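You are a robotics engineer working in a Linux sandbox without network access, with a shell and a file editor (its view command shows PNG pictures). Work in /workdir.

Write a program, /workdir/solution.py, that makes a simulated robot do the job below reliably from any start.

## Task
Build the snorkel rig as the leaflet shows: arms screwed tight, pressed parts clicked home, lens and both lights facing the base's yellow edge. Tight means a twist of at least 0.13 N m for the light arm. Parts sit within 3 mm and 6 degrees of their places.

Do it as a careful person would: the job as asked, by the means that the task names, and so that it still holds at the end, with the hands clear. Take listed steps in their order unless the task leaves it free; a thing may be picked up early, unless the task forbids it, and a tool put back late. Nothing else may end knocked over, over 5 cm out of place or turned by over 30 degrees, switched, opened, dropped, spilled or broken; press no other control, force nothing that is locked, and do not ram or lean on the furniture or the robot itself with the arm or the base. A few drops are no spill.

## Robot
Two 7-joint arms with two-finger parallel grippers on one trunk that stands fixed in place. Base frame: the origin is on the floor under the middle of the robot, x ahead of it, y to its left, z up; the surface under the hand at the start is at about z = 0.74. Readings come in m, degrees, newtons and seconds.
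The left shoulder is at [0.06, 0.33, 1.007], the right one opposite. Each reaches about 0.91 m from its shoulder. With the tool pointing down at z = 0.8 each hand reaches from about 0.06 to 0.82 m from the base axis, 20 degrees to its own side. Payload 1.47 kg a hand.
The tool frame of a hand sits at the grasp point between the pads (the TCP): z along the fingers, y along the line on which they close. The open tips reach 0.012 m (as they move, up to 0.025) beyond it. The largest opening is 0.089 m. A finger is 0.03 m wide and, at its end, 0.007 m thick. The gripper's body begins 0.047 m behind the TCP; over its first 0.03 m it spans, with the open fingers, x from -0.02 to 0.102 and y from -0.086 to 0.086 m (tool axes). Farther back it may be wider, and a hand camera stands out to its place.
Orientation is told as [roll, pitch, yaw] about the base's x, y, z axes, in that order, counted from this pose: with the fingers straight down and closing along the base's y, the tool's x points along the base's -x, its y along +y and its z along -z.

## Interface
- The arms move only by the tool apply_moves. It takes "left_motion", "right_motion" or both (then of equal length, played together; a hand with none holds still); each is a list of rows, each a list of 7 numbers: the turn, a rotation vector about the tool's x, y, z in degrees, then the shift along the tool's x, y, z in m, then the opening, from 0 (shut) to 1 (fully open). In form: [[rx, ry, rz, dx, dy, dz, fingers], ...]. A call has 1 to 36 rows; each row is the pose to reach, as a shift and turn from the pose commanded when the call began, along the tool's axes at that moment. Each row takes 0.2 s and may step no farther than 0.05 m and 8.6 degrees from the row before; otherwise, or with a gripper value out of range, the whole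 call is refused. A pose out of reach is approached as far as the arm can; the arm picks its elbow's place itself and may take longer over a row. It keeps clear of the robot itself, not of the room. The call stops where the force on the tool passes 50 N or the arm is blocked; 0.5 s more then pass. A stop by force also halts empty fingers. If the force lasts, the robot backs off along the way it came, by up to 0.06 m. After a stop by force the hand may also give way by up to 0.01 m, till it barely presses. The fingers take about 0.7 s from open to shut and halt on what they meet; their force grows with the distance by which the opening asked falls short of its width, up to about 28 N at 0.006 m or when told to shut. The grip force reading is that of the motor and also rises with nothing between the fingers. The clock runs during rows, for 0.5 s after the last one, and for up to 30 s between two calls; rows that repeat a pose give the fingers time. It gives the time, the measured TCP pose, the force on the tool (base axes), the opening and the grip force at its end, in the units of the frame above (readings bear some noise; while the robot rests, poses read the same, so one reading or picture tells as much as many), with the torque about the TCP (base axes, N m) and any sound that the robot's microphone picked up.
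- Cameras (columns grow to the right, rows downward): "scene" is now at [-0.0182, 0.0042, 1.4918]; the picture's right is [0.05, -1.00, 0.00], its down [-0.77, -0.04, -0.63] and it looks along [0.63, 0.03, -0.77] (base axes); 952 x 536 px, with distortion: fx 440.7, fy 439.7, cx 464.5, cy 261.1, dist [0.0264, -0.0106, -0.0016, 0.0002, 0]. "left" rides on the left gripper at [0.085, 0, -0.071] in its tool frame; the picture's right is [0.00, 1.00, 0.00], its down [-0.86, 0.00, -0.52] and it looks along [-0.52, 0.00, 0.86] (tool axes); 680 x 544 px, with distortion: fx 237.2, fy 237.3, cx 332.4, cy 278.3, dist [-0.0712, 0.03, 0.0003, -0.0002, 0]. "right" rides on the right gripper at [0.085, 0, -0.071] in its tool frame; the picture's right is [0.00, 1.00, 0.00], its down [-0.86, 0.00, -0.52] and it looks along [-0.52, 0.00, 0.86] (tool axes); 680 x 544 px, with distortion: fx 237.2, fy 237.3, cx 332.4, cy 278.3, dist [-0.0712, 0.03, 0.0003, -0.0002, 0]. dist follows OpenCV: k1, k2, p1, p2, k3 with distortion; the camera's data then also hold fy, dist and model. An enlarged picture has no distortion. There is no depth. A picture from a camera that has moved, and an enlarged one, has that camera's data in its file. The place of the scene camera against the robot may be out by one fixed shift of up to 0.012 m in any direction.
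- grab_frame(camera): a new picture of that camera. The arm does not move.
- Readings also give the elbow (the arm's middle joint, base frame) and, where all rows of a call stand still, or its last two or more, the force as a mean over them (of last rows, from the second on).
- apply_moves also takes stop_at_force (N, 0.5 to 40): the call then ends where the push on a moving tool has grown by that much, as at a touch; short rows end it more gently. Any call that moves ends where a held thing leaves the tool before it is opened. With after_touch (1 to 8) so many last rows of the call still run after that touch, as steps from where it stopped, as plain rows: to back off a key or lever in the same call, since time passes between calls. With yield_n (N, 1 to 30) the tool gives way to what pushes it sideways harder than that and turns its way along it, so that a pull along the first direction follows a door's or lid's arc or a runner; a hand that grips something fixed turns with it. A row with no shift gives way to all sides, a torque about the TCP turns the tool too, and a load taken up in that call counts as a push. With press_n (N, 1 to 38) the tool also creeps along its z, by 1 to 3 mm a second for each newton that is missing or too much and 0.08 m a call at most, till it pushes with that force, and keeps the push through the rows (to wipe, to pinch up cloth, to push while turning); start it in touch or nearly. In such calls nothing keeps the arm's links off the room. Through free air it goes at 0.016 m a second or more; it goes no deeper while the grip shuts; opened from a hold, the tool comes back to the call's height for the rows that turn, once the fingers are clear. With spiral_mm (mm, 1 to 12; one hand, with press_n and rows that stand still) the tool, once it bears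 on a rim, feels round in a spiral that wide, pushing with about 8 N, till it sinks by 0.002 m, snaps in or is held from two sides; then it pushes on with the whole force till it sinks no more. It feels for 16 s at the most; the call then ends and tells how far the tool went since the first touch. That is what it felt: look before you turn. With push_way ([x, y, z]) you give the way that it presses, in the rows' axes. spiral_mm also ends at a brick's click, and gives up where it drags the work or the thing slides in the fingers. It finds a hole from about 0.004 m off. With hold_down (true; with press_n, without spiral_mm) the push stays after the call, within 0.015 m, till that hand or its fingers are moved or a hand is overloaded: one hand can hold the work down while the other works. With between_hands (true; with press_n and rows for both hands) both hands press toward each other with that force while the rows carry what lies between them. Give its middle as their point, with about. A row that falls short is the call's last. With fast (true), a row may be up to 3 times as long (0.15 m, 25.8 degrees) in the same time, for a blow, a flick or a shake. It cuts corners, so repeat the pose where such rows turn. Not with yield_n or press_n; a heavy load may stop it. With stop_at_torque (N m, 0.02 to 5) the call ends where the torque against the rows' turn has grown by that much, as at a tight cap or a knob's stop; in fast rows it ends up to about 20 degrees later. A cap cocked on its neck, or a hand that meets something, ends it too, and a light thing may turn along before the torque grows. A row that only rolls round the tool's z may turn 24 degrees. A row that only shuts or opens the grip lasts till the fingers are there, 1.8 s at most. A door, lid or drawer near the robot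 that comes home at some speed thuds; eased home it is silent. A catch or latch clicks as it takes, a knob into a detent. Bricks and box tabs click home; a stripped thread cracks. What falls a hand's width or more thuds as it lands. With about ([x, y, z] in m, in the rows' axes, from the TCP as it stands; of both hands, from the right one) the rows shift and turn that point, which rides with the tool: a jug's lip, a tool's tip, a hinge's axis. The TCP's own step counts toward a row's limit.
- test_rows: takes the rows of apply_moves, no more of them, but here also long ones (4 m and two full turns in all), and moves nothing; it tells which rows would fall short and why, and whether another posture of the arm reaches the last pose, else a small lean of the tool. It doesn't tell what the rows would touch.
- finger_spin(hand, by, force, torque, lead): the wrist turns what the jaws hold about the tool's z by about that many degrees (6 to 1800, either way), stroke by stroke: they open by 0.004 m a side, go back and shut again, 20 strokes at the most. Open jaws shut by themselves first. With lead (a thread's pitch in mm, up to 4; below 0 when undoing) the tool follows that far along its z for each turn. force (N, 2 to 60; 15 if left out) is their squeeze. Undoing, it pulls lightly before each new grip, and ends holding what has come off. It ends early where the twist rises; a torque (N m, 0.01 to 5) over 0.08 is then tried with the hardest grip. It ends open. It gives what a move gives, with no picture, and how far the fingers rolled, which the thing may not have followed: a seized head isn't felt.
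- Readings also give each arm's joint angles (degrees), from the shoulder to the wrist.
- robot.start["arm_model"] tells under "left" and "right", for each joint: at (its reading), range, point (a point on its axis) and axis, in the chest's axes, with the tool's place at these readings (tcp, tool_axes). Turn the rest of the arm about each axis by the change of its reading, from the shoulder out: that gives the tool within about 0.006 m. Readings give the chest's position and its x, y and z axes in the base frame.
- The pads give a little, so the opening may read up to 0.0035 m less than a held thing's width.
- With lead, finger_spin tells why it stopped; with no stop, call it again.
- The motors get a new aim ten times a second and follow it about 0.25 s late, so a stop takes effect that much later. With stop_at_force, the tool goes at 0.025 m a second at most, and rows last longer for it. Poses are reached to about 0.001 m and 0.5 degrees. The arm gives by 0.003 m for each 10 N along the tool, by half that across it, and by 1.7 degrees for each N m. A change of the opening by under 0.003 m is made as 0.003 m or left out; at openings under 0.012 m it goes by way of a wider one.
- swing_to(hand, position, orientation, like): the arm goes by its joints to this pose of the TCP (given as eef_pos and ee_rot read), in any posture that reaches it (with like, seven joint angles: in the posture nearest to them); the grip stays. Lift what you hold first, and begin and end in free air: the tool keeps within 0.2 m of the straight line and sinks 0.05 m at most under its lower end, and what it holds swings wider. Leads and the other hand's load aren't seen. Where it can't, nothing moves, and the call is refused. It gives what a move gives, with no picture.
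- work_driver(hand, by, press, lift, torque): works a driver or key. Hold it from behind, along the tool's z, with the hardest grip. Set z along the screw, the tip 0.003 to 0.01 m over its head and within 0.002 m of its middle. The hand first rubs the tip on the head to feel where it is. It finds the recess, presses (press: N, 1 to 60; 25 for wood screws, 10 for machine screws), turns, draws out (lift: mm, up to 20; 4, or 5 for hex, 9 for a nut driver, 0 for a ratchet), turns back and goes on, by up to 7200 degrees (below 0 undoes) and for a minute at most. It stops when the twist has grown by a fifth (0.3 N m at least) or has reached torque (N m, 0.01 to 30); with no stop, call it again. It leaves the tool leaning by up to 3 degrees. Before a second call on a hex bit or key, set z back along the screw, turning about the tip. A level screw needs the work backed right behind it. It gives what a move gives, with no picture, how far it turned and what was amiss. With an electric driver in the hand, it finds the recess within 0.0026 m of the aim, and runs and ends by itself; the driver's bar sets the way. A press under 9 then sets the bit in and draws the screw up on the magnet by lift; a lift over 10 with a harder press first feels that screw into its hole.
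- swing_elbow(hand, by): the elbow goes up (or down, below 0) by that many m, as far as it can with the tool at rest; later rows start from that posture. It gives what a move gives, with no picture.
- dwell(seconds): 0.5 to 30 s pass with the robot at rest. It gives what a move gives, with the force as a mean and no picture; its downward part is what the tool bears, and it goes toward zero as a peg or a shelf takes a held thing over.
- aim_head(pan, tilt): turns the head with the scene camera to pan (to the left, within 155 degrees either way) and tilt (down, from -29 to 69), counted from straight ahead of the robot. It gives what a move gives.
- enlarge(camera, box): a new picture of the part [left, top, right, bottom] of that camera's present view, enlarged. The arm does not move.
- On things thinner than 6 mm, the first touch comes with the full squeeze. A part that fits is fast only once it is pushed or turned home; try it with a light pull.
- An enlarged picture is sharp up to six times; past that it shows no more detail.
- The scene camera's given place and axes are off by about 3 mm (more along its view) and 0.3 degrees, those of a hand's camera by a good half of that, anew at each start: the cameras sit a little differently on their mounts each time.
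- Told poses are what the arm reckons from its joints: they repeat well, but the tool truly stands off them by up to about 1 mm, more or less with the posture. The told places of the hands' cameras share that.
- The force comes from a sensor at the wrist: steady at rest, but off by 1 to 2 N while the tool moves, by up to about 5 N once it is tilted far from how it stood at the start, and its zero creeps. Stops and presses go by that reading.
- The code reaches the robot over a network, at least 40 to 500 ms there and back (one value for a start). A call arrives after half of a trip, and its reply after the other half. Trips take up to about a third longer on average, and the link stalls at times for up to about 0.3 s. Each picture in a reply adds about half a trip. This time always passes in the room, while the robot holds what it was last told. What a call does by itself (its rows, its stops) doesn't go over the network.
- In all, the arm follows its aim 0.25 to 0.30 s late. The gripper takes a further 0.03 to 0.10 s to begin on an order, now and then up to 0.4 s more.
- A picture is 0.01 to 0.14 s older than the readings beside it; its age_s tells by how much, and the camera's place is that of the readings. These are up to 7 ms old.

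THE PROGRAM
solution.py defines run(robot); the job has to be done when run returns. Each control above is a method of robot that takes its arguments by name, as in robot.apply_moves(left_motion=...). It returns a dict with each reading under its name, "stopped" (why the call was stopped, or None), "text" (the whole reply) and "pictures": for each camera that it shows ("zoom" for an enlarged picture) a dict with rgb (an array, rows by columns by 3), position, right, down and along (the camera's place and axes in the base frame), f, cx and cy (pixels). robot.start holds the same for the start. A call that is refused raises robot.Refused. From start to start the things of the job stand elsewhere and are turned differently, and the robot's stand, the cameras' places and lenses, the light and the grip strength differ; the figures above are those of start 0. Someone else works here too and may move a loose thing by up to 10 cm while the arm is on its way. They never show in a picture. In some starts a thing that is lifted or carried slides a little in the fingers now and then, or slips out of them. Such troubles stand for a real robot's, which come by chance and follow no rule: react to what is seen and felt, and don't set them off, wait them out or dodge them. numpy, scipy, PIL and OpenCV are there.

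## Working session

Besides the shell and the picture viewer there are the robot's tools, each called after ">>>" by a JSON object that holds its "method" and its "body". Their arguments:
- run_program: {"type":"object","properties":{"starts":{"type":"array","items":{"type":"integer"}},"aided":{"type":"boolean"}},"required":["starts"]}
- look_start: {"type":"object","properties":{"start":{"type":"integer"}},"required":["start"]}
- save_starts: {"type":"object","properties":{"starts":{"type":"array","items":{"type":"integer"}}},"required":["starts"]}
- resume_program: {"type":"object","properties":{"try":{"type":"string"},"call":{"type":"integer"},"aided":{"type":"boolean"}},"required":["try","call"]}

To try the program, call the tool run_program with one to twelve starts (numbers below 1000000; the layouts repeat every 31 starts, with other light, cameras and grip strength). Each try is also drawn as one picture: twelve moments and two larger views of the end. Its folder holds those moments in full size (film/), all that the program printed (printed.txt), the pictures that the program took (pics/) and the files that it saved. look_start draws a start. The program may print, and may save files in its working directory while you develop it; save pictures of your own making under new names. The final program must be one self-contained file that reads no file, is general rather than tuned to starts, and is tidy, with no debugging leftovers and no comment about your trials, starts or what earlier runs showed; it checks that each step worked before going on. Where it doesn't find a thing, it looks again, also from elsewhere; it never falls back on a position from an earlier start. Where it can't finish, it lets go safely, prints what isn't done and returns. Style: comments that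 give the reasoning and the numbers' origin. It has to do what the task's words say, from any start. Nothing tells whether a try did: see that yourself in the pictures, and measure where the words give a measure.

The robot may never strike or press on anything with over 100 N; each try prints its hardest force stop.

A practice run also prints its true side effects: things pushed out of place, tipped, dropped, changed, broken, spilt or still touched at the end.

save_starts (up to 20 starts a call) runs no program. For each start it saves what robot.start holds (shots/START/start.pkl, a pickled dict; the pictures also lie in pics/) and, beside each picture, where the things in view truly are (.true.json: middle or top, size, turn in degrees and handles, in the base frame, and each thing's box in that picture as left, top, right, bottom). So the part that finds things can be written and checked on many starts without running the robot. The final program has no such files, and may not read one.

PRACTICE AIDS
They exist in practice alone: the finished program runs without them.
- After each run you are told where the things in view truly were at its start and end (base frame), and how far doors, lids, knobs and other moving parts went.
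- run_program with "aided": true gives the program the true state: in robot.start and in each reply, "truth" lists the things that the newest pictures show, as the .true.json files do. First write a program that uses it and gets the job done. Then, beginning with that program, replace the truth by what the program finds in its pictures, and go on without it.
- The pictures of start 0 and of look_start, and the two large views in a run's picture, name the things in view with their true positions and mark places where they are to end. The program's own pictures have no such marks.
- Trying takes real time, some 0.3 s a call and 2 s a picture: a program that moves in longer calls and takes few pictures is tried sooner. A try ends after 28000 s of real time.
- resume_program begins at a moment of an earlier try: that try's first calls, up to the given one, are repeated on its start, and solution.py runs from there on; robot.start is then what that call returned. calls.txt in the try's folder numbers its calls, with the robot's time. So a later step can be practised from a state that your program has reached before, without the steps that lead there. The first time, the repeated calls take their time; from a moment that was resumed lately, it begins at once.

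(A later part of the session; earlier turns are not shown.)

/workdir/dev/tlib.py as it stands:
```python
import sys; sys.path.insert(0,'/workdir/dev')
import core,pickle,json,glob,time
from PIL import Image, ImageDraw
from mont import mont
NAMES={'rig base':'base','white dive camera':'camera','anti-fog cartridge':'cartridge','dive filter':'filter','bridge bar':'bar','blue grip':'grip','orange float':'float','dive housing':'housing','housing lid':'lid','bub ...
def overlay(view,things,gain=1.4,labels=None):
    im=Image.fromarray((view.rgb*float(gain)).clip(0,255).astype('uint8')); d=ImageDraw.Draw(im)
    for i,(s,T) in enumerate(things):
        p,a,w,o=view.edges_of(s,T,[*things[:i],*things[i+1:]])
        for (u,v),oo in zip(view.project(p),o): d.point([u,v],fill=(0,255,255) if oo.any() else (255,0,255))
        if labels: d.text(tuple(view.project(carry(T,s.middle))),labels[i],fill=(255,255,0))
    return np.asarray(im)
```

```bash
cd /workdir; cat dev/cases.py; for r in $(ls runs | grep '^03[012]_'); do echo -n "${r/_start/ } : "; grep -E "inspect light|PECK|STUCK|verify light|slipped|has moved" runs/$r/log.txt | awk '/inspect light/{f=1} f' | sed -E 's/.*inspect light [lr] \[[^]]*\]y[-0-9.]*l([0-9]*)[^ ]* .* ([0-9.]+) n([0-9]) #([0-9]+)/\1/; s/.*inspect light [lr] d.*r\[ *([-0-9.]+) +([-0-9.]+) .*\] ([0-9.]+) n([0-9]) #([0-9]+)/(\1,\2)/; s/.*verify light.*/|/; s/.*PECK.*/PECK/; s/.*STUCK.*/STUCK/; s/.*slipped.*/slip/; s/.*has moved.*/moved/' | sed -E 's/\((-?[012](\.[0-9]*)?),(-?[012](\.[0-9]*)?)\)/./' | tr '\n' ' '; echo; done
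```

```text
exec(open('/workdir/dev/tlib.py').read()); exec(core.source('40'))
np.set_printoptions(suppress=True,linewidth=200,precision=2)
def load_view(d,hand=None):
    P=d['pose']; v=View(dict(rgb=cv2.imdecode(d['png'],1),position=P[:3,3],right=P[:3,0],down=P[:3,1],along=P[:3,2],f=d['f'],cx=d['c'][0],cy=d['c'][1]))
    if hand: v.blockers=[(finger_shape(round(hand['opening']/MM)),hand['aim'])]
    return v
def load_case(f):
    c=pickle.load(open(f,'rb')); c['views']=[load_view(v,c['hand']) for v in c['views']]; b=Bench(); b.rim=c['rim']
    for t,(n,l,s) in zip(b.things,c['things']): t.loose,t.seat=l,s
    c['bench']=b; return c
def truth_of(c,name,near):
    ts=[t for t in c['truth'] if NAMES.get(t['name'])==name]
    t=min(ts,key=lambda t:np.linalg.norm(np.array(t['centre'])-near)) if ts else None
    return t if t and np.linalg.norm(np.array(t['centre'])-near)<.03 else None
030 100 : 
030 20 : [435s c235] inspect light l [812.9 204.5 752. ]y90.0l80.0 d[ 1.1 -2.8 -1.4]r[-0.  -4.2 -0.8] 0.96 n1  #53 [443s c238] inspect light l [812.8 204.7 751.9]y88.7l80.1 d[-0.   0.2 -0.1]r[0.1 0.2 0. ] 0.93 n2  #54 [495s c265] inspect light l [813.2 202.5 752.5]y89.4l79.9 d[ 0.2 -2.2  0.7]r[-0.1 -0.2 -0.5] 0.95 n1  #59 [502s c268] inspect light l [813.3 204.1 751.9]y87.8l79.9 d[ 0.   1.6 -0.7]r[ 0.   0.3 -0.1] 0.85 n2  #60 [525s c273] inspect light l [813.1 203.5 752.2]y89.9l80.0 d[ 0.  -0.6  0.3]r[ 0.  -0.3  0.5] 0.95 n1  #61 [532s c276] inspect light l [813.3 203.9 752.9]y88.5l79.9 d[-0.1  0.5  0.8]r[-0.   0.1 -0.7] 0.86 n2  #62 [553s c281] inspect light l [812.9 203.3 752.1]y89.7l80.0 d[-0.1 -0.7 -0.8]r[ 0.  -0.1  0.7] 0.95 n1  #63 [560s c284] inspect light l [814.2 203.3 752.7]y90.1l80.1 d[1.3 0.1 0.6]r[ 0.1 -0.1 -0. ] 0.86 n2  #64 [579s c289] inspect light l [813.1 203.6 752.4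]y89.7l80.0 d[-1.   0.3 -0.3]r[-0.1  0.1  0.1] 0.95 n1  #65 [587s c292] inspect light l [813.2 204.  751.4]y88.2l80.2 d[ 0.1  0.4 -1. ]r[0.2 0.3 0. ] 0.9 n2  #66 [608s c297] inspect light l [813.3 203.3 752.4]y89.8l79.9 d[ 0.1 -0.7  1.1]r[-0.2 -0.3  0. ] 0.95 n1  #67 [616s c300] inspect light l [813.4 204.5 751. ]y88.3l80.2 d[ 0.2  1.2 -1.5]r[0.2 0.3 0.1] 0.83 n2  #68 [645s c305] inspect light l [812.9 203.9 751.8]y89.6l80.0 d[-0.6 -0.6  0.8]r[-0.2 -0.3 -0.1] 0.96 n1  #69 [652s c308] inspect light l [813.  204.2 751.2]y88.1l80.0 d[ 0.   0.3 -0.6]r[ 0.1  0.2 -0.1] 0.92 n2  #70 [674s c313] inspect light l [812.6 203.6 752.7]y89.7l79.9 d[-0.3 -0.6  1.6]r[-0.1 -0.3  0. ] 0.96 n1  #71 [681s c316] inspect light l [812.7 203.9 752. ]y87.5l79.9 d[ 0.1  0.3 -0.7]r[-0.   0.4  0. ] 0.91 n2  #72 [703s c321] inspect light l [813.1 203.9 752. ]y89.6l80.0 d[ 0.4 -0.   0. ]r[ 0.1 -0.4 -0.1] 0.96 n1  #73 [711s c324] inspect light l [813.2 203.7 751.1]y88.4l80.0 d[ 0.2 -0.1 -1. ]r[0.1 0.2 0.1] 0.93 n2  #74 [734s c330] inspect light l [813.2 202.4 750.8]y89.9l80.0 d[-0.  -1.3 -0.3]r[-0.  -0.3  0. ] 0.95 n1  #75 [741s c333] inspect light l [813.3 202.7 749.8]y88.1l80.1 d[ 0.1  0.3 -1. ]r[ 0.1  0.3 -0.1] 0.9 n2  #76 [762s c338] inspect light l [812.5 203.2 750.1]y89.4l80.0 d[-0.8  0.5  0.3]r[-0.1 -0.2  0.1] 0.95 n1  #77 [769s c341] inspect light l [811.9 203.1 750.9]y89.1l80.0 d[-0.4 -0.   0.8]r[-0.   0.1  0.4] 0.91 n2  #78 [1247s c528] inspect light l [735.8 308.8 751.9]y-52.7l80.2 d[ 0.6 -6.6  0.4]r[-0.2 -0.1 -0.4] 0.9 n1  #123 [1253s c531] inspect light l  d[ 0.2 -0.1 -0.2]r[ 0.1 -0.3  0.2] 0.82 n2  #124 | [1302s c561] inspect light l [812.5 202.4 750.2]y89.7l80.0 d[ 0.3 -0.7 -0.7]r[ 0.  -0.2 -0.4] 0.95 n1  #129 [1309s c564] inspect light l [812.6 202.8 750. ]y87.5l79.8 d[-0.   0.4 -0.2]r[-0.3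  0.3 -0.5] 0.86 n2  #130 [1322s c569] inspect light l [813.3 202.5 751.1]y89.6l80.0 d[ 0.8 -0.3  1.1]r[ 0.2 -0.3  0.4] 0.96 n1  #131 [1329s c572] inspect light l [813.  202.8 749.3]y88.5l80.1 d[-0.3  0.3 -1.8]r[ 0.2  0.2 -0. ] 0.89 n2  #132 [1340s c577] inspect light l [813.  203.6 750.4]y89.6l80.0 d[0.  0.8 1.1]r[-0.1 -0.2  0.1] 0.96 n1  #133 [1348s c580] inspect light l [813.  203.5 749.6]y88.8l80.1 d[ 0.1 -0.2 -0.9]r[0.  0.2 0.1] 0.93 n2  #134 [1359s c585] inspect light l [812.7 204.1 749.9]y89.9l80.0 d[-0.3  0.6  0.4]r[-0.  -0.2  0.2] 0.95 n1  #135 [1366s c588] inspect light l [812.7 204.  749.4]y88.4l80.1 d[ 0.  -0.1 -0.5]r[ 0.1  0.3 -0. ] 0.93 n2  #136 [1378s c593] inspect light l [812.  203.3 749.7]y89.6l80.1 d[-0.8 -0.7  0.3]r[-0.  -0.3 -0.2] 0.95 n1  #137 [1385s c596] inspect light l [811.6 203.4 750.3]y87.1l80.0 d[-0.3  0.1  0.6]r[-0.1  0.4 -0. ] 0.91 n2  #138 [1396s c601] inspect light l [812.1 203.2 750.1]y89.4l80.0 d[ 0.4 -0.2 -0.2]r[ 0.1 -0.4 -0.1] 0.95 n1  #139 [1403s c604] inspect light l [812.  203.3 750.1]y87.7l80.0 d[-0.1  0.   0. ]r[0.  0.3 0.2] 0.93 n2  #140 [1415s c609] inspect light l [813.1 204.1 750.9]y89.9l80.0 d[1.1 0.8 0.7]r[-0.  -0.4  0.1] 0.96 n1  #141 [1421s c612] inspect light l [813.2 203.9 749.6]y88.9l80.1 d[ 0.2 -0.2 -1.3]r[0.1 0.2 0.2] 0.93 n2  #142 [1432s c617] inspect light l [812.4 203.3 750.2]y89.7l80.0 d[-0.9 -0.6  0.7]r[-0.  -0.2 -0.2] 0.95 n1  #143 [1440s c620] inspect light l [812.4 203.3 749.8]y88.8l80.2 d[ 0.   0.  -0.4]r[ 0.1  0.2 -0.1] 0.93 n2  #144 [1452s c625] inspect light l [812.  203.7 750.4]y89.7l80.0 d[-0.4  0.4  0.7]r[-0.1 -0.1  0.1] 0.96 n1  #145 [1459s c628] inspect light l [812.  203.5 751.3]y90.3l80.1 d[ 0.2 -0.2  0.8]r[0.1 0.  0.7] 0.87 n2  #146 [1470s c633] inspect light l [812.7 203.1 749.9]y89.6l80.0 d[ 0.4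 -0.4 -1.3]r[-0.  -0.  -0.7] 0.96 n1  #147 [1478s c636] inspect light l [812.5 203.2 751. ]y90.1l80.0 d[-0.2  0.1  1.1]r[-0.  -0.1  0. ] 0.94 n2  #148 [1489s c642] inspect light l [812.9 203.6 750.7]y89.6l80.0 d[ 0.3  0.4 -0.3]r[-0.   0.  -0.3] 0.96 n1  #149 [1496s c645] inspect light l [813.  203.7 749.3]y89.7l80.0 d[ 0.2  0.1 -1.3]r[-0.1  0.1  0.3] 0.92 n2  #150 
030 21 : [1038s c484] inspect light l [653.3  53.2 754.2]y35.1l80.9 d[0.2 2.2 2.3]r[ 0.6 -1.   1.1] 0.93 n1  #113 [1045s c488] inspect light l [653.2  53.3 753.6]y33.4l80.0 d[-0.1  0.1 -0.2]r[-0.2  0.9  0.1] 0.9 n2  #114 [1049s c491] inspect light l  d[-0.   0.3 -1. ]r[ 0.8 -0.7 -0.2] 0.89 n3  #115 PECK | [1135s c545] inspect light l [397.3 344.3 764.3]y-155.0l79.8 d[ 4.3  7.4 -6.8]r[-19.3  28.9  -1.9] 0.9 n1  #123 [1141s c549] inspect light l [397.1 344.9 764.2]y-154.2l79.1 d[-0.3  0.7  0.1]r[ 0.4 -0.5  0. ] 0.87 n2  #124 [1145s c552] inspect light l  d[ 0.3 -0.6 -0. ]r[-0.1  0.1  0. ] 0.84 n3  #125 | 
030 22 : [980s c451] inspect light l [540.3 244.  751.3]y-155.2l80.4 d[ 0.9 -1.3 -0.2]r[ 0.   0.4 -0.6] 0.92 n1  #101 [986s c454] inspect light l  d[-0.4  0.5 -0.2]r[ 0.  -0.2 -0. ] 0.88 n2  #102 | [1028s c483] inspect light l [509.7 501.6 750.5]y-33.0l80.7 d[ 0.2 -3.6 -1.3]r[ 0.2  0.3 -0.3] 0.9 n1  #107 [1035s c487] inspect light l [509.2 501.7 749.6]y-27.2l82.4 d[-0.5  0.  -1.5]r[-1.5 -1.   0.2] 0.87 n2  #108 [1039s c490] inspect light l  d[-0.2  0.6  1.3]r[ 1.8  0.8 -0.1] 0.86 n3  #109 | 
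030 23 : [949s c435] inspect light l [691.9 245.3 750.9]y114.3l80.0 d[ 1.6 -0.7 -0.5]r[ 0.  -0.   0.7] 0.97 n1  #100 [955s c438] inspect light l  d[ 0.   0.1 -0.3]r[ 0.2 -0.   0. ] 0.89 n2  #101 [977s c452] inspect light l [300.2  23.1 751.3]y89.9l79.9 d[-0.   0.8 -0.1]r[-0.1  0.   0.1] 0.98 n1  #103 [992s c458] inspect light r [302.8  22.9 751.8]y90.0l80.0 d[ 2.6 -0.2  0.5]r[ 0.  -0.  -0.1] 0.82 n2  #104 [1002s c461] inspect light r  d[-1.2 -0.1  0.7]r[-0.1  0.2 -0. ] 0.82 n3  #105 | [1054s c492] inspect light r [432.4 385.2 750.8]y67.8l80.0 d[ 9.8  7.1 -8.1]r[ 29.9 -13.1  -0.9] 0.9 n1  #110 [1059s c496] inspect light r [432.4 385.1 750.7]y66.7l79.9 d[-0.  -0.  -0.7]r[-0.1  0.1 -0.1] 0.9 n2  #111 [1063s c499] inspect light r  d[-0.3 -0.5  0.7]r[ 0.2 -0.1 -0.1] 0.88 n3  #112 | 
030 24 : [1212s c563] inspect light l [759.4 349.  750.7]y169.8l79.9 d[ 3.4  4.2 -1. ]r[1.  2.8 0.4] 0.96 n1  #131 [1218s c566] inspect light l  d[ 0.   0.  -0.2]r[-0.   0.2  0. ] 0.87 n2  #132 [1238s c578] inspect light l [ 450.9 -141.4  750.7]y60.5l80.0 d[-0.5 -0.5 -0.7]r[-0.  -0.1 -0.1] 0.91 n1  #134 [1253s c584] inspect light r [ 451.6 -142.5  751.8]y59.5l79.8 d[ 0.8 -1.2  0.5]r[-0.1  0.2  0.2] 0.83 n2  #135 [1263s c587] inspect light r  d[ 0.4  0.2 -0.6]r[-0.1 -0.2 -0.2] 0.84 n3  #136 | [1312s c617] inspect light l [704.2 430.7 751.6]y-116.9l81.4 d[ 1.8  4.  -0.7]r[-0.8 -0.9  0. ] 0.92 n1  #144 [1319s c621] inspect light l [704.3 430.5 752.8]y-120.7l83.2 d[ 0.1 -0.1  0.5]r[-1.8  0.4  0. ] 0.94 n2  #145 [1323s c624] inspect light l  d[-0.   0.   0.1]r[0.1 0.2 0. ] 0.91 n3  #146 [1347s c639] inspect light l [ 400.  -158.2  750.9]y89.8l80.0 d[-0.3 -0.5 -0.5]r[ 0.   0.  -0.1] 0.91 n1  #149 [1361s c644] inspect light r [ 401.4 -158.9  752.1]y89.4l79.9 d[ 1.4 -0.7  0.8]r[-0.1  0.1  0. ] 0.82 n2  #150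 [1371s c647] inspect light r  d[ 0.1  0.  -0.7]r[ 0.1 -0.2  0.2] 0.84 n3  #151 | 
030 25 : [952s c410] inspect light r [434.9  90.7 751.6]y-45.7l80.0 d[1.4 0.4 0.2]r[-0.1  0.1 -1.1] 0.92 n1  #98 [959s c413] inspect light r  d[-0.   0.4  1.2]r[ 0.2  0.  -0. ] 0.88 n2  #99 | [1002s c440] inspect light l [581.  412.5 763. ]y116.9l79.1 d[ 5.2  1.8 -2.8]r[13.1  4.6 -0.2] 0.9 n1  #104 [1012s c444] inspect light l [580.5 412.3 762.1]y113.6l79.3 d[-0.4 -0.2 -1. ]r[-0.1  0.6 -0.1] 0.9 n2  #105 [1016s c447] inspect light l  d[-0.2  0.1 -0.4]r[-0.   0.1  0.1] 0.91 n3  #106 [1040s c460] inspect light l [400.7 199.7 739.9]y-29.8l0.2 d[ 0.8  0.  -0.2]r[-0.1  0.1  0.2] 0.94 n1  #108 [1045s c463] inspect light l [400.4 199.9 739.8]y-29.9l0.1 d[-0.2  0.1 -0.2]r[-0.1  0.1 -0.1] 0.92 n2  #109 [1050s c466] inspect light l  d[-0. -0.  0.]r[ 0.1  0.1 -0.1] 0.87 n3  #110 | 
030 26 : [815s c395] inspect light l [688.1 200.1 750.7]y149.1l80.1 d[ 4.   0.4 -3.7]r[ 1.3 -7.3  3.4] 0.97 n1  #94 [820s c398] inspect light l [688.  200.1 750.5]y149.2l80.0 d[-0.1  0.  -0.8]r[ 0.3 -0.2  0.1] 0.86 n2  #95 [824s c401] inspect light l  d[-0.2 -0.5  0.5]r[ 0.1 -0.1 -0. ] 0.93 n3  #96 [845s c414] inspect light l [ 289.4 -181.1  751.7]y121.1l80.1 d[ 0.3 -0.6  0.3]r[ 0.2 -0.1  0.2] 0.94 n1  #98 [862s c421] inspect light r [ 289.1 -180.2  750.4]y119.9l80.1 d[-0.2  0.9 -1. ]r[ 0.1  0.1 -0. ] 0.9 n2  #99 [866s c424] inspect light r  d[ 0.  -0.3  0.4]r[ 0.1 -0.1  0.2] 0.9 n3  #100 | [908s c450] inspect light l [795.  323.4 751.2]y11.8l80.0 d[ 1.7  0.2 -0.1]r[-0.   0.  -0.9] 0.9 n1  #105 [914s c453] inspect light l  d[-0.4  0.8  0.6]r[-0.1 -0.   0.1] 0.85 n2  #106 | 
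030 27 : [924s c438] inspect light l [626.9 321.  763.4]y101.4l78.9 d[ 6.6  5.1 -3.7]r[23.8  0.3  0.3] 0.93 n1  #103 [932s c442] inspect light l [625.9 320.5 760.1]y90.4l76.9 d[-1.  -0.3 -2.5]r[-2.3  2.  -0.5] 0.89 n2  #104 [936s c445] inspect light l  d[ 0.6 -0.   1.5]r[ 2.4 -0.9  0.1] 0.9 n3  #105 | [980s c474] inspect light l [787.4 261.  750.8]y-72.9l79.7 d[ 1.2  0.1 -1.9]r[-47.5 170.2  25. ] 0.93 n1  #110 [988s c478] inspect light l [787.1 261.2 749.8]y-71.6l77.5 d[-0.1  0.  -0.1]r[ 2.   0.9 -0.2] 0.8 n2  #111 [998s c481] inspect light l  d[-0.2  0.6  0.6]r[-3.7 -0.7  0.4] 0.87 n3  #112 [1017s c494] inspect light l [399.6 299.8 739.8]y-0.6l0.3 d[-0.4  0.2 -0.3]r[-0.3 -0.  -0.6] 0.96 n1  #114 [1022s c497] inspect light l [399.1 299.8 739.6]y-0.8l0.3 d[-0.5  0.  -0.4]r[-0.3  0.1 -0.2] 0.88 n2  #115 [1026s c500] inspect light l  d[-0.2  0.  -0. ]r[-0.  -0.3 -0.8] 0.75 n3  #116 | 
030 28 : [496s c228] inspect light l [759.2 142.8 751.5]y-11.0l80.1 d[-1.5 -3.4  0.1]r[-0.  -0.1 -1. ] 0.95 n1  #53 [503s c231] inspect light l  d[ 0.2  0.  -0.1]r[0.1 0.1 0.4] 0.89 n2  #54 [526s c244] inspect light l [382.7 319.9 751.3]y0.1l80.0 d[ 0.4  0.2 -0.1]r[-0.  0.  0.] 0.89 n1  #56 [1044s c426] inspect light l [587.8 294.6 763.2]y-1.0l80.3 d[11.5 -0.8 -6.4]r[ -2.3 -30.   -0.6] 0.94 n1  #99 [1053s c431] inspect light l [586.6 293.2 760.7]y3.9l83.4 d[-1.4 -1.4 -3.7]r[-0.6 -3.1 -0. ] 0.77 n2  #100 [1064s c434] inspect light l  d[-1.7  1.   5.1]r[-0.6  9.7 -0.3] 0.77 n3  #101 moved [1081s c441] inspect light l [585.9 293.8 762.9]y-4.7l79.8 d[ 1.2 -0.3 -1.5]r[ 1.8 -6.3 -0.3] 0.93 n1  #102 [1089s c444] inspect light l [585.5 293.9 762. ]y-4.3l79.9 d[-0.4  0.1 -0.9]r[-0.  -0.   0.1] 0.87 n2  #103 [1097s c448] inspect light l [585.4 294.  762.1]y-3.9l80.2 d[-0.1  0.  -0. ]r[-0.1 -0.3  0.1] 0.79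 n3  #104 [1108s c451] inspect light l  d[-0.6 -0.5  0.9]r[ 0.   0.5 -0.1] 0.9 n3  #105 PECK | [1177s c485] inspect light r [383.8 320.4 753.3]y-0.1l79.9 d[1.1 0.6 2. ]r[ 0.   0.1 -0.1] 0.85 n2  #110 [1182s c488] inspect light r  d[ 1.2  0.3 -0.8]r[-0.1 -0.1 -0.3] 0.83 n3  #111 | 
030 29 : [1362s c574] inspect light l [398.3 296.8 762. ]y-129.2l79.8 d[ 4.9 -2.  -8.3]r[-29.2  20.8   0.1] 0.88 n1  #130 [1371s c578] inspect light l [398.1 296.9 761.8]y-128.2l79.6 d[-0.2  0.1 -0.1]r[ 0.3 -0.  -0. ] 0.89 n2  #131 [1375s c581] inspect light l  d[0.1 0.  0.1]r[ 0.1  0.2 -0.1] 0.89 n3  #132 | [1428s c609] inspect light l [547.9 383.8 779.7]y40.3l146.0 d[-4.7 -8.1 -0.5]r[ 101.6 -122.4    0.4] 0.91 n1  #137 [1434s c613] inspect light l [546.7 383.4 778.5]y39.3l143.2 d[-0.8  0.5 -0.6]r[ 2.8 -1.4 -0.1] 0.88 n2  #138 [1439s c616] inspect light l  d[0.2 0.2 0.2]r[-1.8  1.9 -0. ] 0.87 n3  #139 [1460s c630] inspect light l [290.2 -19.8 750.7]y-119.5l80.0 d[ 1.7 -0.6 -0.7]r[ 0.1  0.1 -0.2] 0.9 n1  #141 [1479s c633] inspect light l [290.7 -18.5 750.1]y-120.1l80.0 d[ 0.6  1.2 -1.3]r[ 0.   0.  -0.2] 0.83 n2  #142 [1489s c636] inspect light l  d[ 0.  -0.   0.2]r[ 0. -0. -0.] 0.84 n3  #143 | 
030 30 : [718s c344] inspect light l [814.3 157.4 750.9]y4.8l80.0 d[-1.6 -2.1 -0.4]r[-0.  0. -0.] 0.93 n1  #73 [725s c347] inspect light l  d[ 0.  -0.1  0.1]r[-0.2  0.1 -0.1] 0.89 n2  #74 [745s c360] inspect light l [ 390.8 -259.8  750.5]y-59.9l80.0 d[ 0.  -0.2 -0.9]r[-0.1  0.1 -0.4] 0.93 n1  #76 [1222s c538] inspect light l [513.9 166.9 751.3]y-151.5l80.1 d[ 0.1 -2.4 -0. ]r[0.1 0.1 0.1] 0.92 n1  #119 [1228s c541] inspect light l  d[-0.   0.2  0.2]r[ 0.2  0.  -0. ] 0.9 n2  #120 | [1270s c567] inspect light r [ 390.6 -260.2  751.5]y-61.5l80.0 d[-0.1 -0.4  0.1]r[ 0.1 -0.1 -0.3] 0.89 n2  #125 [1274s c570] inspect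 light r  d[ 0. -0. -0.]r[-0. -0.  0.] 0.7 n3  #126 | 
031 103 : [1094s c494] inspect light l [317.9 224.9 751.2]y-139.9l80.0 d[ -0.  -10.8  -0.2]r[0.  0.1 0.2] 0.92 n1  #115 [1100s c498] inspect light l [317.8 224.8 750.8]y-139.8l80.1 d[-0.1 -0.1 -0.6]r[0.  0.1 0. ] 0.86 n2  #116 [1104s c501] inspect light l  d[-0.3  0.5 -0.1]r[-0.1 -0.1 -0.2] 0.9 n3  #117 [1123s c515] inspect light l [313.2 161.6 750.8]y-49.9l80.1 d[-1.  -1.2 -0.6]r[  0.   -0.1 -19.6] 0.92 n1  #119 [1136s c522] inspect light l [312.5 161.6 750.3]y-50.4l80.0 d[-0.8 -0.  -1.1]r[ 0.1 -0.1 -0.1] 0.9 n2  #120 [1139s c525] inspect light l  d[ 0.1 -0.2  0.6]r[-0.2  0.2  0.1] 0.8 n3  #121 [1162s c538] inspect light l [299.9  -2.2 751.4]y-89.7l80.1 d[ 0.2  0.1 -0. ]r[-0.1  0.1 -0.2] 0.93 n1  #123 [1166s c541] inspect light l [299.9  -2.1 751.2]y-88.9l80.1 d[-0.   0.1 -0.2]r[-0.1  0.2  0. ] 0.93 n2  #124 [1170s c544] inspect light l  d[-0. -0.  0.]r[ 0.  -0.1 -0. ] 0.91 n3  #125 | [1214s c569] inspect light l [749.3 260.8 750.9]y-136.5l80.0 d[ -8.4 -15.2  -6.4]r[-94.2  97.9   1.9] 0.92 n1  #130 [1220s c573] inspect light l [749.2 260.8 751.4]y-136.8l79.8 d[-0.  -0.1  0.1]r[ 0.2 -0.1 -0.2] 0.93 n2  #131 [1224s c576] inspect light l  d[-0.   0.1 -0.4]r[0.  0.3 0.2] 0.91 n3  #132 [1243s c589] inspect light l [329.2  61.6 750.9]y-118.8l80.1 d[ 0.6  0.8 -0.5]r[ 0.1  0.2 -0.1] 0.96 n1  #134 [1253s c592] inspect light l [329.1  61.3 750.6]y-118.8l80.1 d[-0.1 -0.3 -0.8]r[ 0.1  0.2 -0. ] 0.91 n2  #135 [1257s c595] inspect light l  d[0.4 0.3 0.8]r[ 0.2  0.  -0. ] 0.91 n3  #136 | 
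< truncated lines 28-40 >
...749.7]y139.0l79.2 d[ 8.4  1.4 -6.7]r[14.9 13.4  1.1] 0.94 n1  #112 [1161s c485] inspect light l [686.9 368.5 753.9]y145.3l79.4 d[0.5 0.6 4.1]r[ 1.1 -0.7 -0.2] 0.85 n2  #113 [1166s c488] inspect light l  d[-0.  -0.1 -0.7]r[-1.3 -1.1  0.1] 0.83 n3  #114 [1195s c501] inspect light l [312.   80.1 751.5]y60.7l80.1 d[0.8 0.8 0.1]r[ 0.1 -0.1  0.5] 0.96 n1  #116 [1211s c506] inspect light r [311.   79.3 753.1]y60.6l79.9 d[-1.  -0.8  1.8]r[-0.1  0.   0. ] 0.83 n2  #117 [1223s c509] inspect light r  d[-0.1 -0.   0.1]r[0.  0.1 0.1] 0.82 n3  #118 | 
032 128 : [1011s c440] inspect light l [682.  254.1 750.9]y-178.6l80.1 d[ 0.3 -1.3 -0.6]r[ 0.1  0.1 -0.9] 0.97 n1  #103 [1017s c443] inspect light l  d[0.1 0.1 0.5]r[-0.  -0.2 -0.2] 0.91 n2  #104 [1037s c456] inspect light l [300.2  21.8 751.2]y90.2l80.2 d[-0.1 -0.5 -0.2]r[ 0.2 -0.   0. ] 0.93 n1  #106 [1051s c461] inspect light r [300.4  21.4 751.8]y88.9l79.9 d[ 0.3 -0.3  0.5]r[-0.1  0.2  0.1] 0.87 n2  #107 [1055s c464] inspect light r  d[ 0.1  0.1 -0.3]r[0.1 0.2 0.2] 0.87 n3  #108 slip slip [1078s c481] inspect light l [298.5  22.4 751.3]y90.8l80.0 d[ 1.3  0.  -0.3]r[-0.7 -0.4 -0.2] 0.9 n1  #110 [1092s c487] inspect light r [298.5  22.4 751.4]y90.8l79.9 d[ 0.  -0.   0.1]r[-0.  0.  0.] 0.83 n2  #111 [1103s c491] inspect light r [299.3  22.3 751.3]y90.2l80.0 d[ 0.9 -0.1 -0.1]r[-0.   0.   0.1] 0.87 n3  #112 [1108s c494] inspect light r  d[ 0.4 -0.  -0.3]r[0.  0.1 0.3] 0.89 n3  #113 STUCK | [1162s c531] inspect light r [442.8 348.6 751.3]y101.1l54.2 d[7.9 0.6 0.9]r[  5.9 -17.8  -7.2] 0.9 n1  #122 [1169s c535] inspect light r [443.1 349.2 750.6]y101.2l54.2 d[ 0.3  0.6 -0.7]r[-0. -0.  0.] 0.85 n2  #123 [1179s c538] inspect light r  d[-0.4 -0.5  0.4]r[0.1 0.2 0.1] 0.86 n3  #124 | 
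032 129 : [1157s c470] inspect light l [390.7 144.  750.8]y-170.0l80.0 d[ 9.7 -1.2 -7.3]r[-8.7 27.4 -0.9] 0.91 n1  #109 [1167s c474] inspect light l [390.7 143.9 751.2]y-169.3l80.0 d[ 0.  -0.2 -0.1]r[ 0.2  0.  -0. ] 0.91 n2  #110 [1171s c477] inspect light l  d[ 0.1 -0.   0.1]r[0. 0. 0.] 0.86 n3  #111 PECK | [1235s c513] inspect light l [719.6 264.5 750.5]y-155.7l78.9 d[ 0.6 -3.2 -3.3]r[  8.9 -23.1   1.2] 0.94 n1  #117 [1244s c517] inspect light l [720.2 264.1 765. ]y18.0l107.7 d[-0.1 -0.3  3.2]r[-10.   27.1   1. ] 0.93 n2  #118 [1248s c520] inspect light l [719.6 264.3 762.7]y17.7l100.2 d[0.1 0.4 0.6]r[ 2.4 -7.2 -0.1] 0.9 n3  #119 [1258s c523] inspect light l [720.1 264.7 765.2]y15.0l107.4 d[-0.2  0.3 -0.2]r[-1.4  7.1 -0.1] 0.92 n3  #120 [1262s c526] inspect light l [720.  265.  764.9]y14.9l106.4 d[0.1 0.2 0. ]r[ 0.2 -1.  -0.3] 0.92 n3  #121 [1267s c529] inspect light l  d[ 0.1 -0.4 -0.2]r[-0.3 -1.   0.2] 0.91 n3  #122 [1289s c542] inspect light l [380.5   8.4 750.6]y-149.1l80.0 d[-0.1 -0.6 -0.7]r[0.1 0.  0.4] 0.9 n1  #124 [1299s c545] inspect light l [381.    8.4 748.4]y-156.4l77.5 d[ 0.4 -0.1 -2. ]r[ 0.1 -2.8 -0.6] 0.83 n2  #125 [1308s c548] inspect light l  d[0.2 0.6 1.3]r[0.  2.8 0.1] 0.85 n3  #126 PECK | 
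032 130 : [955s c449] inspect light l [517.9 172.7 752.4]y-90.0l80.1 d[ 4.1 -2.   1. ]r[-0.1  0.1  0.7] 0.91 n1  #109 [961s c452] inspect light l  d[-0.2 -0.3 -0.3]r[ 0.2  0.  -0.3] 0.84 n2  #110 | [1018s c480] inspect light l [504.  312.1 762.9]y-5.8l79.6 d[12.5 -0.  -7.1]r[ -3.6 -34.5  -1.2] 0.9 n1  #115 [1044s c491] inspect light l [503.9 311.7 761.8]y-0.1l80.0 d[-0.1 -0.3 -1.3]r[-1.  -0.3  0.3] 0.86 n2  #116 [1048s c494] inspect light l  d[ 0.1 -0.1  1.3]r[ 0.8 -0.2 -0. ] 0.83 n3  #117 [1076s c507] inspect light l [ 419.8 -171.5  751.4]y-29.9l80.2 d[ 0.6 -0.1 -0.1]r[-0.1 -0.1 -0.2] 0.93 n1  #119 [1087s c511] inspect light r [ 419.1 -171.1  750.3]y-29.2l80.0 d[-0.8  0.3 -1.1]r[-0.1  0.   0.6] 0.86 n2  #120 [1091s c514] inspect light r  d[-0.1  0.5  0.1]r[-0.2 -0.  -0.5] 0.84 n3  #121 | 
032 132 : [1034s c459] inspect light l [482.7 340.6 739.9]y-105.2l19.8 d[-0.7  1.8 -5.6]r[ 57.2 -15.    1.5] 0.96 n1  #106 [1041s c463] inspect light l [482.8 340.6 740.1]y-105.1l19.7 d[ 0.  -0.   0.2]r[ 0.  -0.   0.1] 0.9 n2  #107 [1045s c466] inspect light l  d[ 0.  -0.   0.3]r[0.1 0.2 0.1] 0.72 n3  #108 STUCK STUCK [1139s c515] inspect light l [380.2 212.4 751.1]y153.7l80.0 d[-0.   2.2 -7.7]r[38.1 70.3  2.8] 0.95 n1  #116 [1151s c521] inspect light l [380.  212.1 751.1]y153.9l80.0 d[-0.1 -0.3  0. ]r[0.  0.  0.1] 0.92 n1  #117 [1166s c527] inspect light r [377.6 211.9 746.6]y152.0l80.2 d[-2.5 -0.4 -4.6]r[-0.1  0.3 -0.5] 0.72 n2  #118 [1189s c532] inspect light l [380.2 212.2 751.5]y154.7l79.9 d[2.6 0.5 5.1]r[ 0.2 -0.5  0.4] 0.74 n3  #119 [1200s c535] inspect light l  d[-0.2  0.2 -0.5]r[-0.   0.2  0. ] 0.75 n3  #120 [1226s c548] inspect light l [499.8 177.5 751.9]y-90.0l80.1 d[-0.  -0.2  0.5]r[-0.1 -0.   0.2] 0.94 n1  #122 [1234s c551] inspect light l [499.8 177.  751.3]y-90.7l80.1 d[-0.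  -0.5 -0. ]r[-0.1 -0.1 -0.1] 0.93 n2  #123 [1238s c554] inspect light l  d[-0.   0.2  0.1]r[-0.1  0.2 -0. ] 0.92 n3  #124 | [1283s c579] inspect light l [497.3 389.1 743.4]y-119.6l32.4 d[ 2.5  0.3 -4.3]r[ 38.  -22.1   1.4] 0.94 n1  #129 [1290s c583] inspect light l [496.8 389.4 743.9]y-119.1l32.3 d[-0.2  0.2  0.5]r[ 0.4  0.7 -0. ] 0.79 n2  #130 [1301s c586] inspect light l  d[-1.1  1.  -0.8]r[ 4.  -1.8 -0. ] 0.87 n3  #131 STUCK STUCK STUCK STUCK STUCK STUCK [1476s c726] inspect light l [380.6 213.1 751.6]y150.4l80.0 d[-0.1  1.9 -7.2]r[39.7 69.4  0.4] 0.92 n1  #163 [1488s c731] inspect light r [378.5 213.5 750. ]y151.2l80.0 d[-2.2  0.2 -1.5]r[ 0.2 -0.  -0.3] 0.91 n1  #164 [1502s c736] inspect light l [380.4 212.4 750.8]y149.5l79.7 d[ 2.  -0.9  0.9]r[-0.5 -0.1  0.4] 0.8 n2  #165 [1518s c740] inspect light l [380.1 212.1 751.7]y150.7l79.8 d[-0.2 -0.3  0.4]r[-0.1 -0.2  0.2] 0.78 n3  #166 [1531s c743] inspect light l  d[0.4 0.6 0.2]r[0.2 0.1 0. ] 0.88 n3  #167 [1550s c756] inspect light l [328.9 200.7 751.1]y-119.4l80.2 d[ 0.2 -0.1 -0.4]r[-0.1  0.2  0.1] 0.96 n1  #169 [1560s c759] inspect light l [329.1 200.9 751.4]y-118.9l80.1 d[0.3 0.2 0. ]r[ 0.1  0.2 -0.2] 0.95 n2  #170 [1564s c762] inspect light l  d[-0.2 -0.2 -0.4]r[-0.1  0.2 -0. ] 0.95 n3  #171 | 
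032 133 : [1207s c457] inspect light l [645.7 227.5 751. ]y40.7l81.7 d[-1.3 -3.  -0.8]r[ 1.3 -2.3  0.7] 0.94 n1  #107 [1216s c461] inspect light l [643.8 227.7 745.2]y24.4l75.5 d[-1.6  0.5 -3.4]r[-0.7  7.  -0.9] 0.77 n2  #108 [1228s c465] inspect light l [642.3 226.6 749. ]y25.8l70.3 d[-0.8 -1.1  5.8]r[-2.4  4.6  0.8] 0.73 n3  #109 [1242s c468] inspect light l  d[ 0.9 -1.3 -3.2]r[ 2.3 -7.9 -0.6] 0.8 n3  #110 moved [1266s c477] inspect light l [644.1 226.6 750.3]y35.4l80.0 d[-0.1  1.   0.8]r[ 0.5 -2.   0.6] 0.91 n1  #111 [1275s c480] inspect light l [643.8 226.7 749.6]y33.6l80.0 d[-0.3  0.1 -0.8]r[ 0.2  0.2 -0.2] 0.9 n2  #112 [1285s c484] inspect light l [643.7 227.  749.6]y32.5l80.1 d[-0.1  0.1 -0. ]r[0.3 0.  0.4] 0.87 n3  #113 [1291s c487] inspect light l  d[ 0. -0.  0.]r[-0.3 -0.2 -0.1] 0.88 n3  #114 STUCK STUCK [1394s c541] inspect light l [419.4  88.1 750.4]y-29.8l80.0 d[ 0.3 -0.4 -0.9]r[-0.1  0.1 -0.5] 0.9 n1  #122 [1414s c549] inspect light r [418.6  88.3 750.2]y-30.7l80.0 d[-0.8  0.3 -0.2]r[ 0.1 -0.1 -0.2] 0.93 n1  #123 [1430s c554] inspect light l [420.2  87.5 750.4]y-29.2l80.1 d[ 1.5 -0.8  0.2]r[-0.2  0.1  0.3] 0.79 n2  #124 [1454s c559] inspect light r [418.5  88.2 749.6]y-29.7l79.9 d[-1.6  0.7 -1.7]r[-0.1  0.2 -0.2] 0.83 n3  #125 [1465s c562] inspect light r  d[ 0.  -0.1 -0. ]r[-0.1  0.1 -0.2] 0.8 n3  #126 | [1524s c588] inspect light l [601.5 403.1 750.8]y165.6l63.9 d[-2.1 -5.1  0.9]r[-0.  -6.6  0.6] 0.97 n1  #131 [1530s c592] inspect light l [601.4 403.1 750.2]y165.8l64.0 d[-0.1 -0.1 -0.7]r[ 0.2  0.2 -0.1] 0.95 n2  #132 [1536s c595] inspect light l  d[-0.  -0.  -0.1]r[ 0.1  0.2 -0.1] 0.9 n3  #133 PECK | 
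032 136 : [1138s c448] inspect light l [592.3 315.7 750.8]y-177.4l80.2 d[-0.3  2.2 -0.6]r[0.2 0.2 2.2] 0.96 n1  #106 [1146s c451] inspect light l  d[-0.2  0.  -0.2]r[ 0.2  0.1 -0. ] 0.95 n2  #107 [1172s c463] inspect light l [340.  -88.6 750.8]y29.8l80.1 d[ 0.6  0.3 -0.6]r[ 0.1 -0.   0.3] 0.97 n1  #109 [1183s c466] inspect light l [339.1 -88.9 751.8]y31.1l79.8 d[-0.9 -0.3  0.5]r[-0.2  0.1  0.1] 0.88 n2  #110 [1188s c469] inspect light l  d[ 0.3 -0.1 -0.8]r[-0.1 -0.2  0.1] 0.88 n3  #111 | [1235s c496] inspect light l [586.5 401.1 750.8]y-115.4l78.5 d[-2.2 -0.  -0.4]r[ 5.  -3.1 -0.2] 0.94 n1  #116 [1247s c500] inspect light l [586.8 401.2 751.3]y-110.8l80.2 d[ 0.3  0.3 -0.2]r[-1.2  1.4  0.2] 0.9 n2  #117 [1252s c503] inspect light l  d[-0.1  0.1 -0. ]r[ 0.8 -0.1 -0.1] 0.91 n3  #118 [1279s c517] inspect light l [339.6 199.6 740.5]y-120.3l0.3 d[-0.2 -0.6  0.5]r[ 0.2  0.2 -0.3] 0.96 n1  #120 [1286s c520] inspect light l [339.4 199.4 740.6]y-120.2l0.2 d[-0.1 -0.2  0.5]r[0.1 0.2 0.1] 0.95 n2  #121 [1291s c523] inspect light l  d[0.  0.1 0. ]r[ 0.  -0.1  0.1] 0.95 n3  #122 PECK | 
032 138 : [1037s c452] inspect light r [467.9 156.4 750.7]y-30.4l80.1 d[ 2.2 -2.1 -0.7]r[-0.1  0.  -1.2] 0.94 n1  #106 [1044s c455] inspect light r  d[-0.8  0.5  1.2]r[ 1.8  5.7 -0.6] 0.83 n2  #107 | [1091s c482] inspect light l [420.9 394.1 751.1]y103.3l80.0 d[ 3.6 -2.8 -0.3]r[ 0.  -0.   0.2] 0.94 n1  #112 [1098s c485] inspect light l  d[ 0.1 -0.5  0.3]r[ 0.1 -0.2  0.6] 0.88 n2  #113 [1117s c497] inspect light l [400.5 119.2 739. ]y29.8l0.1 d[ 0.4 -0.6 -1. ]r[-0.1 -0.  -0.2] 0.94 n1  #115 [1129s c502] inspect light r [399.  118.8 738.7]y29.7l0.2 d[-1.6 -0.3 -1.4]r[-0.2 -0.2 -0.1] 0.86 n2  #116 [1134s c505] inspect light r  d[-0.4 -0.2 -0.1]r[ 0.2  0.  -0.4] 0.83 n3  #117 | 
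032 140 : [1026s c411] inspect light l [585.8 361.7 763.1]y-153.0l79.8 d[ 9.1  1.7 -7.2]r[-15.  33.   0.] 0.9 n1  #99 [1033s c415] inspect light l [585.7 361.8 762.8]y-152.4l79.8 d[-0.   0.1 -0.3]r[0.1 0.1 0. ] 0.91 n2  #100 [1038s c418] inspect light l  d[-0.1  0.2 -0. ]r[-0.4 -0.3  0.2] 0.84 n3  #101 [1074s c432] inspect light l [379.9 -37.8 751.1]y90.4l80.1 d[-0.4 -0.1 -0.3]r[ 0.1 -0.1 -0.1] 0.91 n1  #103 [1093s c439] inspect light r [380.  -37.8 751.1]y89.5l80.1 d[ 0.2 -0.  -0.3]r[0.1 0.1 0.2] 0.91 n2  #104 [1098s c442] inspect light r  d[-0.2  0.2 -0.3]r[ 0.1 -0.2  0.1] 0.86 n3  #105 | [1144s c466] inspect light l [739.4 435.8 752.3]y131.1l80.1 d[ 1.3 -3.1  0.8]r[0.1 0.1 1.1] 0.92 n1  #110 [1151s c469] inspect light l  d[ 0.1 -0.1 -0.2]r[-0.1 -0.1  0.1] 0.85 n2  #111 [1190s c486] inspect light l [399.  -71.7 751.4]y-30.4l80.1 d[-0.1 -0.1 -0.1]r[-0.1 -0.1 -0.5] 0.92 n1  #114 [1196s c489] inspect light l [398.9 -71.6 751.2]y-29.7l80.1 d[-0.1  0.1 -0.2]r[-0.2  0.   0. ] 0.91 n2  #115 [1200s c492] inspect light l  d[-0.  0.  0.]r[-0.1  0.  -0. ] 0.85 n3  #116 | 
032 143 : [1196s c496] inspect light l [353.2 304.1 750.5]y-144.9l80.7 d[ 1.2 -5.9 -1.8]r[-1.5 -1.3 -0.6] 0.87 n1  #115 [1205s c501] inspect light l [353.3 304.  750.4]y-145.7l80.5 d[ 0. -0.  0.]r[ 0.  -0.2 -0. ] 0.64 n2  #116 [1224s c504] inspect light l  d[-0.   0.1  0.1]r[ 0.2 -0.  -0. ] 0.77 n3  #117 PECK STUCK | [1298s c550] inspect light l [608.9 531.5 751.3]y-163.0l80.1 d[ 0.4 -7.9 -0.1]r[0.2 0.1 1.2] 0.95 n1  #127 [1304s c553] inspect light l  d[-0.1 -0.1 -0.4]r[0.  0.3 0. ] 0.89 n2  #128 slip [1327s c568] inspect light l [609.  532.2 751.4]y-165.6l79.9 d[ 1.1 -8.6  0.2]r[-0.4 -0.5 -0.3] 0.93 n1  #130 [1333s c571] inspect light l [608.6 532.3 750.5]y-164.1l80.0 d[-0.3  0.1 -0.9]r[ 0.2  0.2 -0.1] 0.92 n2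  #131 [1339s c575] inspect light l [608.7 532.3 750.5]y-163.7l80.0 d[ 0.   0.  -0.8]r[ 0.2  0.1 -0. ] 0.88 n3  #132 [1343s c578] inspect light l  d[-0.2  0.4  0.1]r[-0.1 -0.   0.1] 0.88 n3  #133 [1367s c590] inspect light l [ 318.8 -169.3  750.4]y30.5l79.9 d[-0.7 -0.3 -1. ]r[-0.1 -0.  -0. ] 0.99 n1  #135 [1383s c597] inspect light r [ 318.9 -170.7  751.4]y30.1l80.1 d[ 0.2 -1.4 -0. ]r[ 0.1 -0.1  0.1] 0.88 n2  #136 [1390s c600] inspect light r  d[ 0.1 -0.1  0. ]r[-0. -0. -0.] 0.84 n3  #137 [1416s c614] inspect light r [ 418.9 -331.   751.4]y-29.8l80.2 d[-0.2  0.6 -0. ]r[-0.2 -0.1 -0.6] 0.94 n1  #139 [1430s c619] inspect light l [ 418.4 -332.7  751.8]y-29.2l80.0 d[-0.5 -1.6  0.4]r[-0.2  0.2 -0.1] 0.86 n2  #140 [1435s c622] inspect light l  d[-0.1 -0.2  0.1]r[ 0.  -0.   0.1] 0.83 n3  #141 | 
032 145 : [1165s c509] inspect light l [651.4  52.8 749.7]y25.3l78.9 d[ 7.4 -3.6 -8. ]r[ 17.7 -21.6   6.4] 0.94 n1  #113 [1173s c513] inspect light l [651.2  53.2 749.8]y31.8l80.6 d[-0.3  0.3 -0.6]r[-0.2 -2.   0.2] 0.89 n2  #114 [1177s c516] inspect light l  d[ 0.1 -0.7  1.1]r[-0.1  1.3  0.2] 0.86 n3  #115 slip slip [1204s c533] inspect light r [562.1 -10.6 785.4]y-112.6l168.8 d[-0.1 -3.3  0.6]r[0.6 1.4 0. ] 0.9 n1  #117 [1218s c539] inspect light l [561.4 -10.7 784. ]y-112.1l168.5 d[-0.5 -0.1 -1.3]r[ 0.1 -0.6  0.4] 0.88 n2  #118 [1228s c543] inspect light l [561.2 -10.8 784.3]y-112.4l168.6 d[-0.1 -0.2  0.3]r[-0.2 -0.3 -0.4] 0.84 n3  #119 [1237s c546] inspect light l  d[-0.8  0.2 -0. ]r[ 0.8 -0.4 -0. ] 0.87 n3  #120 [1258s c558] inspect light l [310.1  59.8 750.9]y-120.3l80.0 d[-0.7  0.2 -0.5]r[0.1 0.1 0.3] 0.91 n1  #122 [1273s c563] inspect light l [310.5  59.4 750.5]y-121.1l80.0 d[ 0.3 -0.4 -0.9]r[ 0.1  0.2 -0.1] 0.89 n2  #123 [1277s c566] inspect light l  d[ 0.1 -0.1 -0.1]r[ 0.  -0.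   0.2] 0.8 n3  #124 [1301s c579] inspect light l [401.  100.2 740.6]y-179.8l0.1 d[ 1.  -0.1  0.5]r[0.1 0.  0.2] 0.96 n1  #126 [1312s c584] inspect light r [401.  100.2 740.5]y179.9l0.2 d[-0.   0.   0.5]r[ 0.2 -0.  -0.3] 0.92 n2  #127 [1316s c587] inspect light r  d[ 0.1 -0.   0. ]r[-0.1  0.   0.1] 0.86 n3  #128 | [1363s c612] inspect light l [396.4 345.3 763.3]y-153.8l79.6 d[ 5.7 -4.7 -6.6]r[-18.8  28.5  -1.7] 0.9 n1  #133 [1370s c616] inspect light l [396.6 345.4 763.5]y-153.8l78.5 d[ 0.1 -0.   0.7]r[ 0.5 -1.  -0.2] 0.87 n2  #134 [1374s c619] inspect light l  d[ 0.  -0.1 -0.1]r[-0.1  0.1 -0. ] 0.86 n3  #135 slip [1394s c634] inspect light l [503.6 404.7 750.1]y-122.9l58.6 d[-0.3 -9.2  1. ]r[-0.6 -1.2  0. ] 0.96 n1  #137 [1401s c637] inspect light l [503.8 404.8 750.2]y-122.9l59.1 d[ 0.1 -0.1 -0. ]r[ 0.5 -0.3  0. ] 0.93 n2  #138 [1413s c642] inspect light r [504.3 405.6 751.6]y-119.5l62.3 d[0.1 0.2 0.2]r[ 1.5 -2.9  1. ] 0.76 n3  #139 [1424s c645] inspect light r  d[ 0.4  0.3 -0.5]r[-0.3  1.1 -0.6] 0.84 n3  #140 slip [1454s c658] inspect light l [512.6 406.4 748.6]y-102.9l47.0 d[ -0.4 -10.    1.3]r[-0.8 -0.7  0.3] 0.96 n1  #142 [1462s c661] inspect light l [512.7 406.4 748.9]y-103.0l47.1 d[0.1 0.1 0.3]r[ 0.  -0.1 -0.1] 0.75 n2  #143 [1491s c672] inspect light l [512.7 406.5 748.8]y-103.1l47.4 d[-0.1 -0.  -0.2]r[ 0.3  0.  -0. ] 0.84 n3  #144 [1502s c675] inspect light l  d[ 0.1 -0.1 -0.3]r[-0.3 -2.1 -0.2] 0.81 n3  #145 | 
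```

```bash
cd /workdir; sed -n 95,242p src/10_shapes.py | grep -n "def \|weight" | head -40; grep -n "def case\|pickle" -A6 dev/trace.py | head -40; ls runs/0{28,29,30,31,32}_*/cases/*_in_light.pkl | wc -l; cat dev/tlib.py | head -20
```

```text
8:    def _rim(self, points, along, side1, side2, bevel, weight):
11:                               np.broadcast_to(side2, (n, 3)), np.tile([bevel, weight, len(self.solids)], (n, 1))])
13:    def _patch(self, points, normals, colour):
19:    def box(self, x, y, z, colour=None, bevel=0.0, weight=1.0):
27:                self._rim(corner + run, axes[i], sj * axes[j], sk * axes[k], bevel, weight)
35:    def turned(self, profile, colour=None, at=(0, 0, 0), axis=2, weight=1.0):
42:        def spokes(radius, step):
49:                      normal[i - 1, 0] * out + normal[i - 1, 1] * w, normal[i, 0] * out + normal[i, 1] * w, 0.0, weight)
53:                self.barrels.append(np.c_[at + run * w, np.tile([*w, start[0], weight, len(self.solids)], (len(run), 1))])
63:    def rod(self, radius, z, colour=None, at=(0, 0, 0), axis=2, chamfer=0.0, weight=1.0):
65:        return self.turned([(0, z[0]), (radius, z[0]), *top, (0, z[1])], colour, at, axis, weight)
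67:    def hides(self, points, eye, owners=None):
87:    def gap(self, points):
100:    def edges(self, eye):
101:        """Edge samples that face the eye: points, tangents, weights, outward ways (0 at creases), owners."""
103:        bevel, weight, owner = self.rims[:, 12:].T
112:        parts = [(points, along, weight * np.where(crease, 0.35, 1.0), across * ~crease[:, None], owner)]
113:        parts[0] = tuple(a[(front1 | front2) & (weight > 0)] for a in parts[0])
124:    def seen_edges(self, eye):
129:    def seen_skin(self, eye):
137:def hidden_by(things, points, eye):
2:import pickle as _pk, time as _tm, traceback as _tb, os as _os
3-from PIL import Image as _Im, ImageDraw as _Dr
4-_LOG=open('log.txt','w'); _S=dict(t=0,n=0,calls=0,b=None,v=0); _os.makedirs('ov',exist_ok=True); _os.makedirs('cases',exist_ok=True)
5-np.set_printoptions(suppress=True,linewidth=250)
6-def say(*a): print(f"[{_S['t']:.0f}s c{_S['calls']}]",*a,file=_LOG,flush=True)
7-def mm(v): return np.round(np.asarray(v)*1e3,1)
8-def fp(T): return 'None' if T is None else f"{mm(T[:3,3])}y{yaw_of(T):.1f}l{lean_of(T):.1f}"
633
import sys; sys.path.insert(0,'/workdir/dev')
import core,pickle,json,glob,time
from PIL import Image, ImageDraw
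from mont import mont
NAMES={'rig base':'base','white dive camera':'camera','anti-fog cartridge':'cartridge','dive filter':'filter','bridge bar':'bar','blue grip':'grip','orange float':'float','dive housing':'housing','housing lid':'lid','bubble level':'level','light arm':'arm','dive light':'light'}
def overlay(view,things,gain=1.4,labels=None):
    im=Image.fromarray((view.rgb*float(gain)).clip(0,255).astype('uint8')); d=ImageDraw.Draw(im)
    for i,(s,T) in enumerate(things):
        p,a,w,o=view.edges_of(s,T,[*things[:i],*things[i+1:]])
        for (u,v),oo in zip(view.project(p),o): d.point([u,v],fill=(0,255,255) if oo.any() else (255,0,255))
        if labels: d.text(tuple(view.project(carry(T,s.middle))),labels[i],fill=(255,255,0))
    return np.asarray(im)
```

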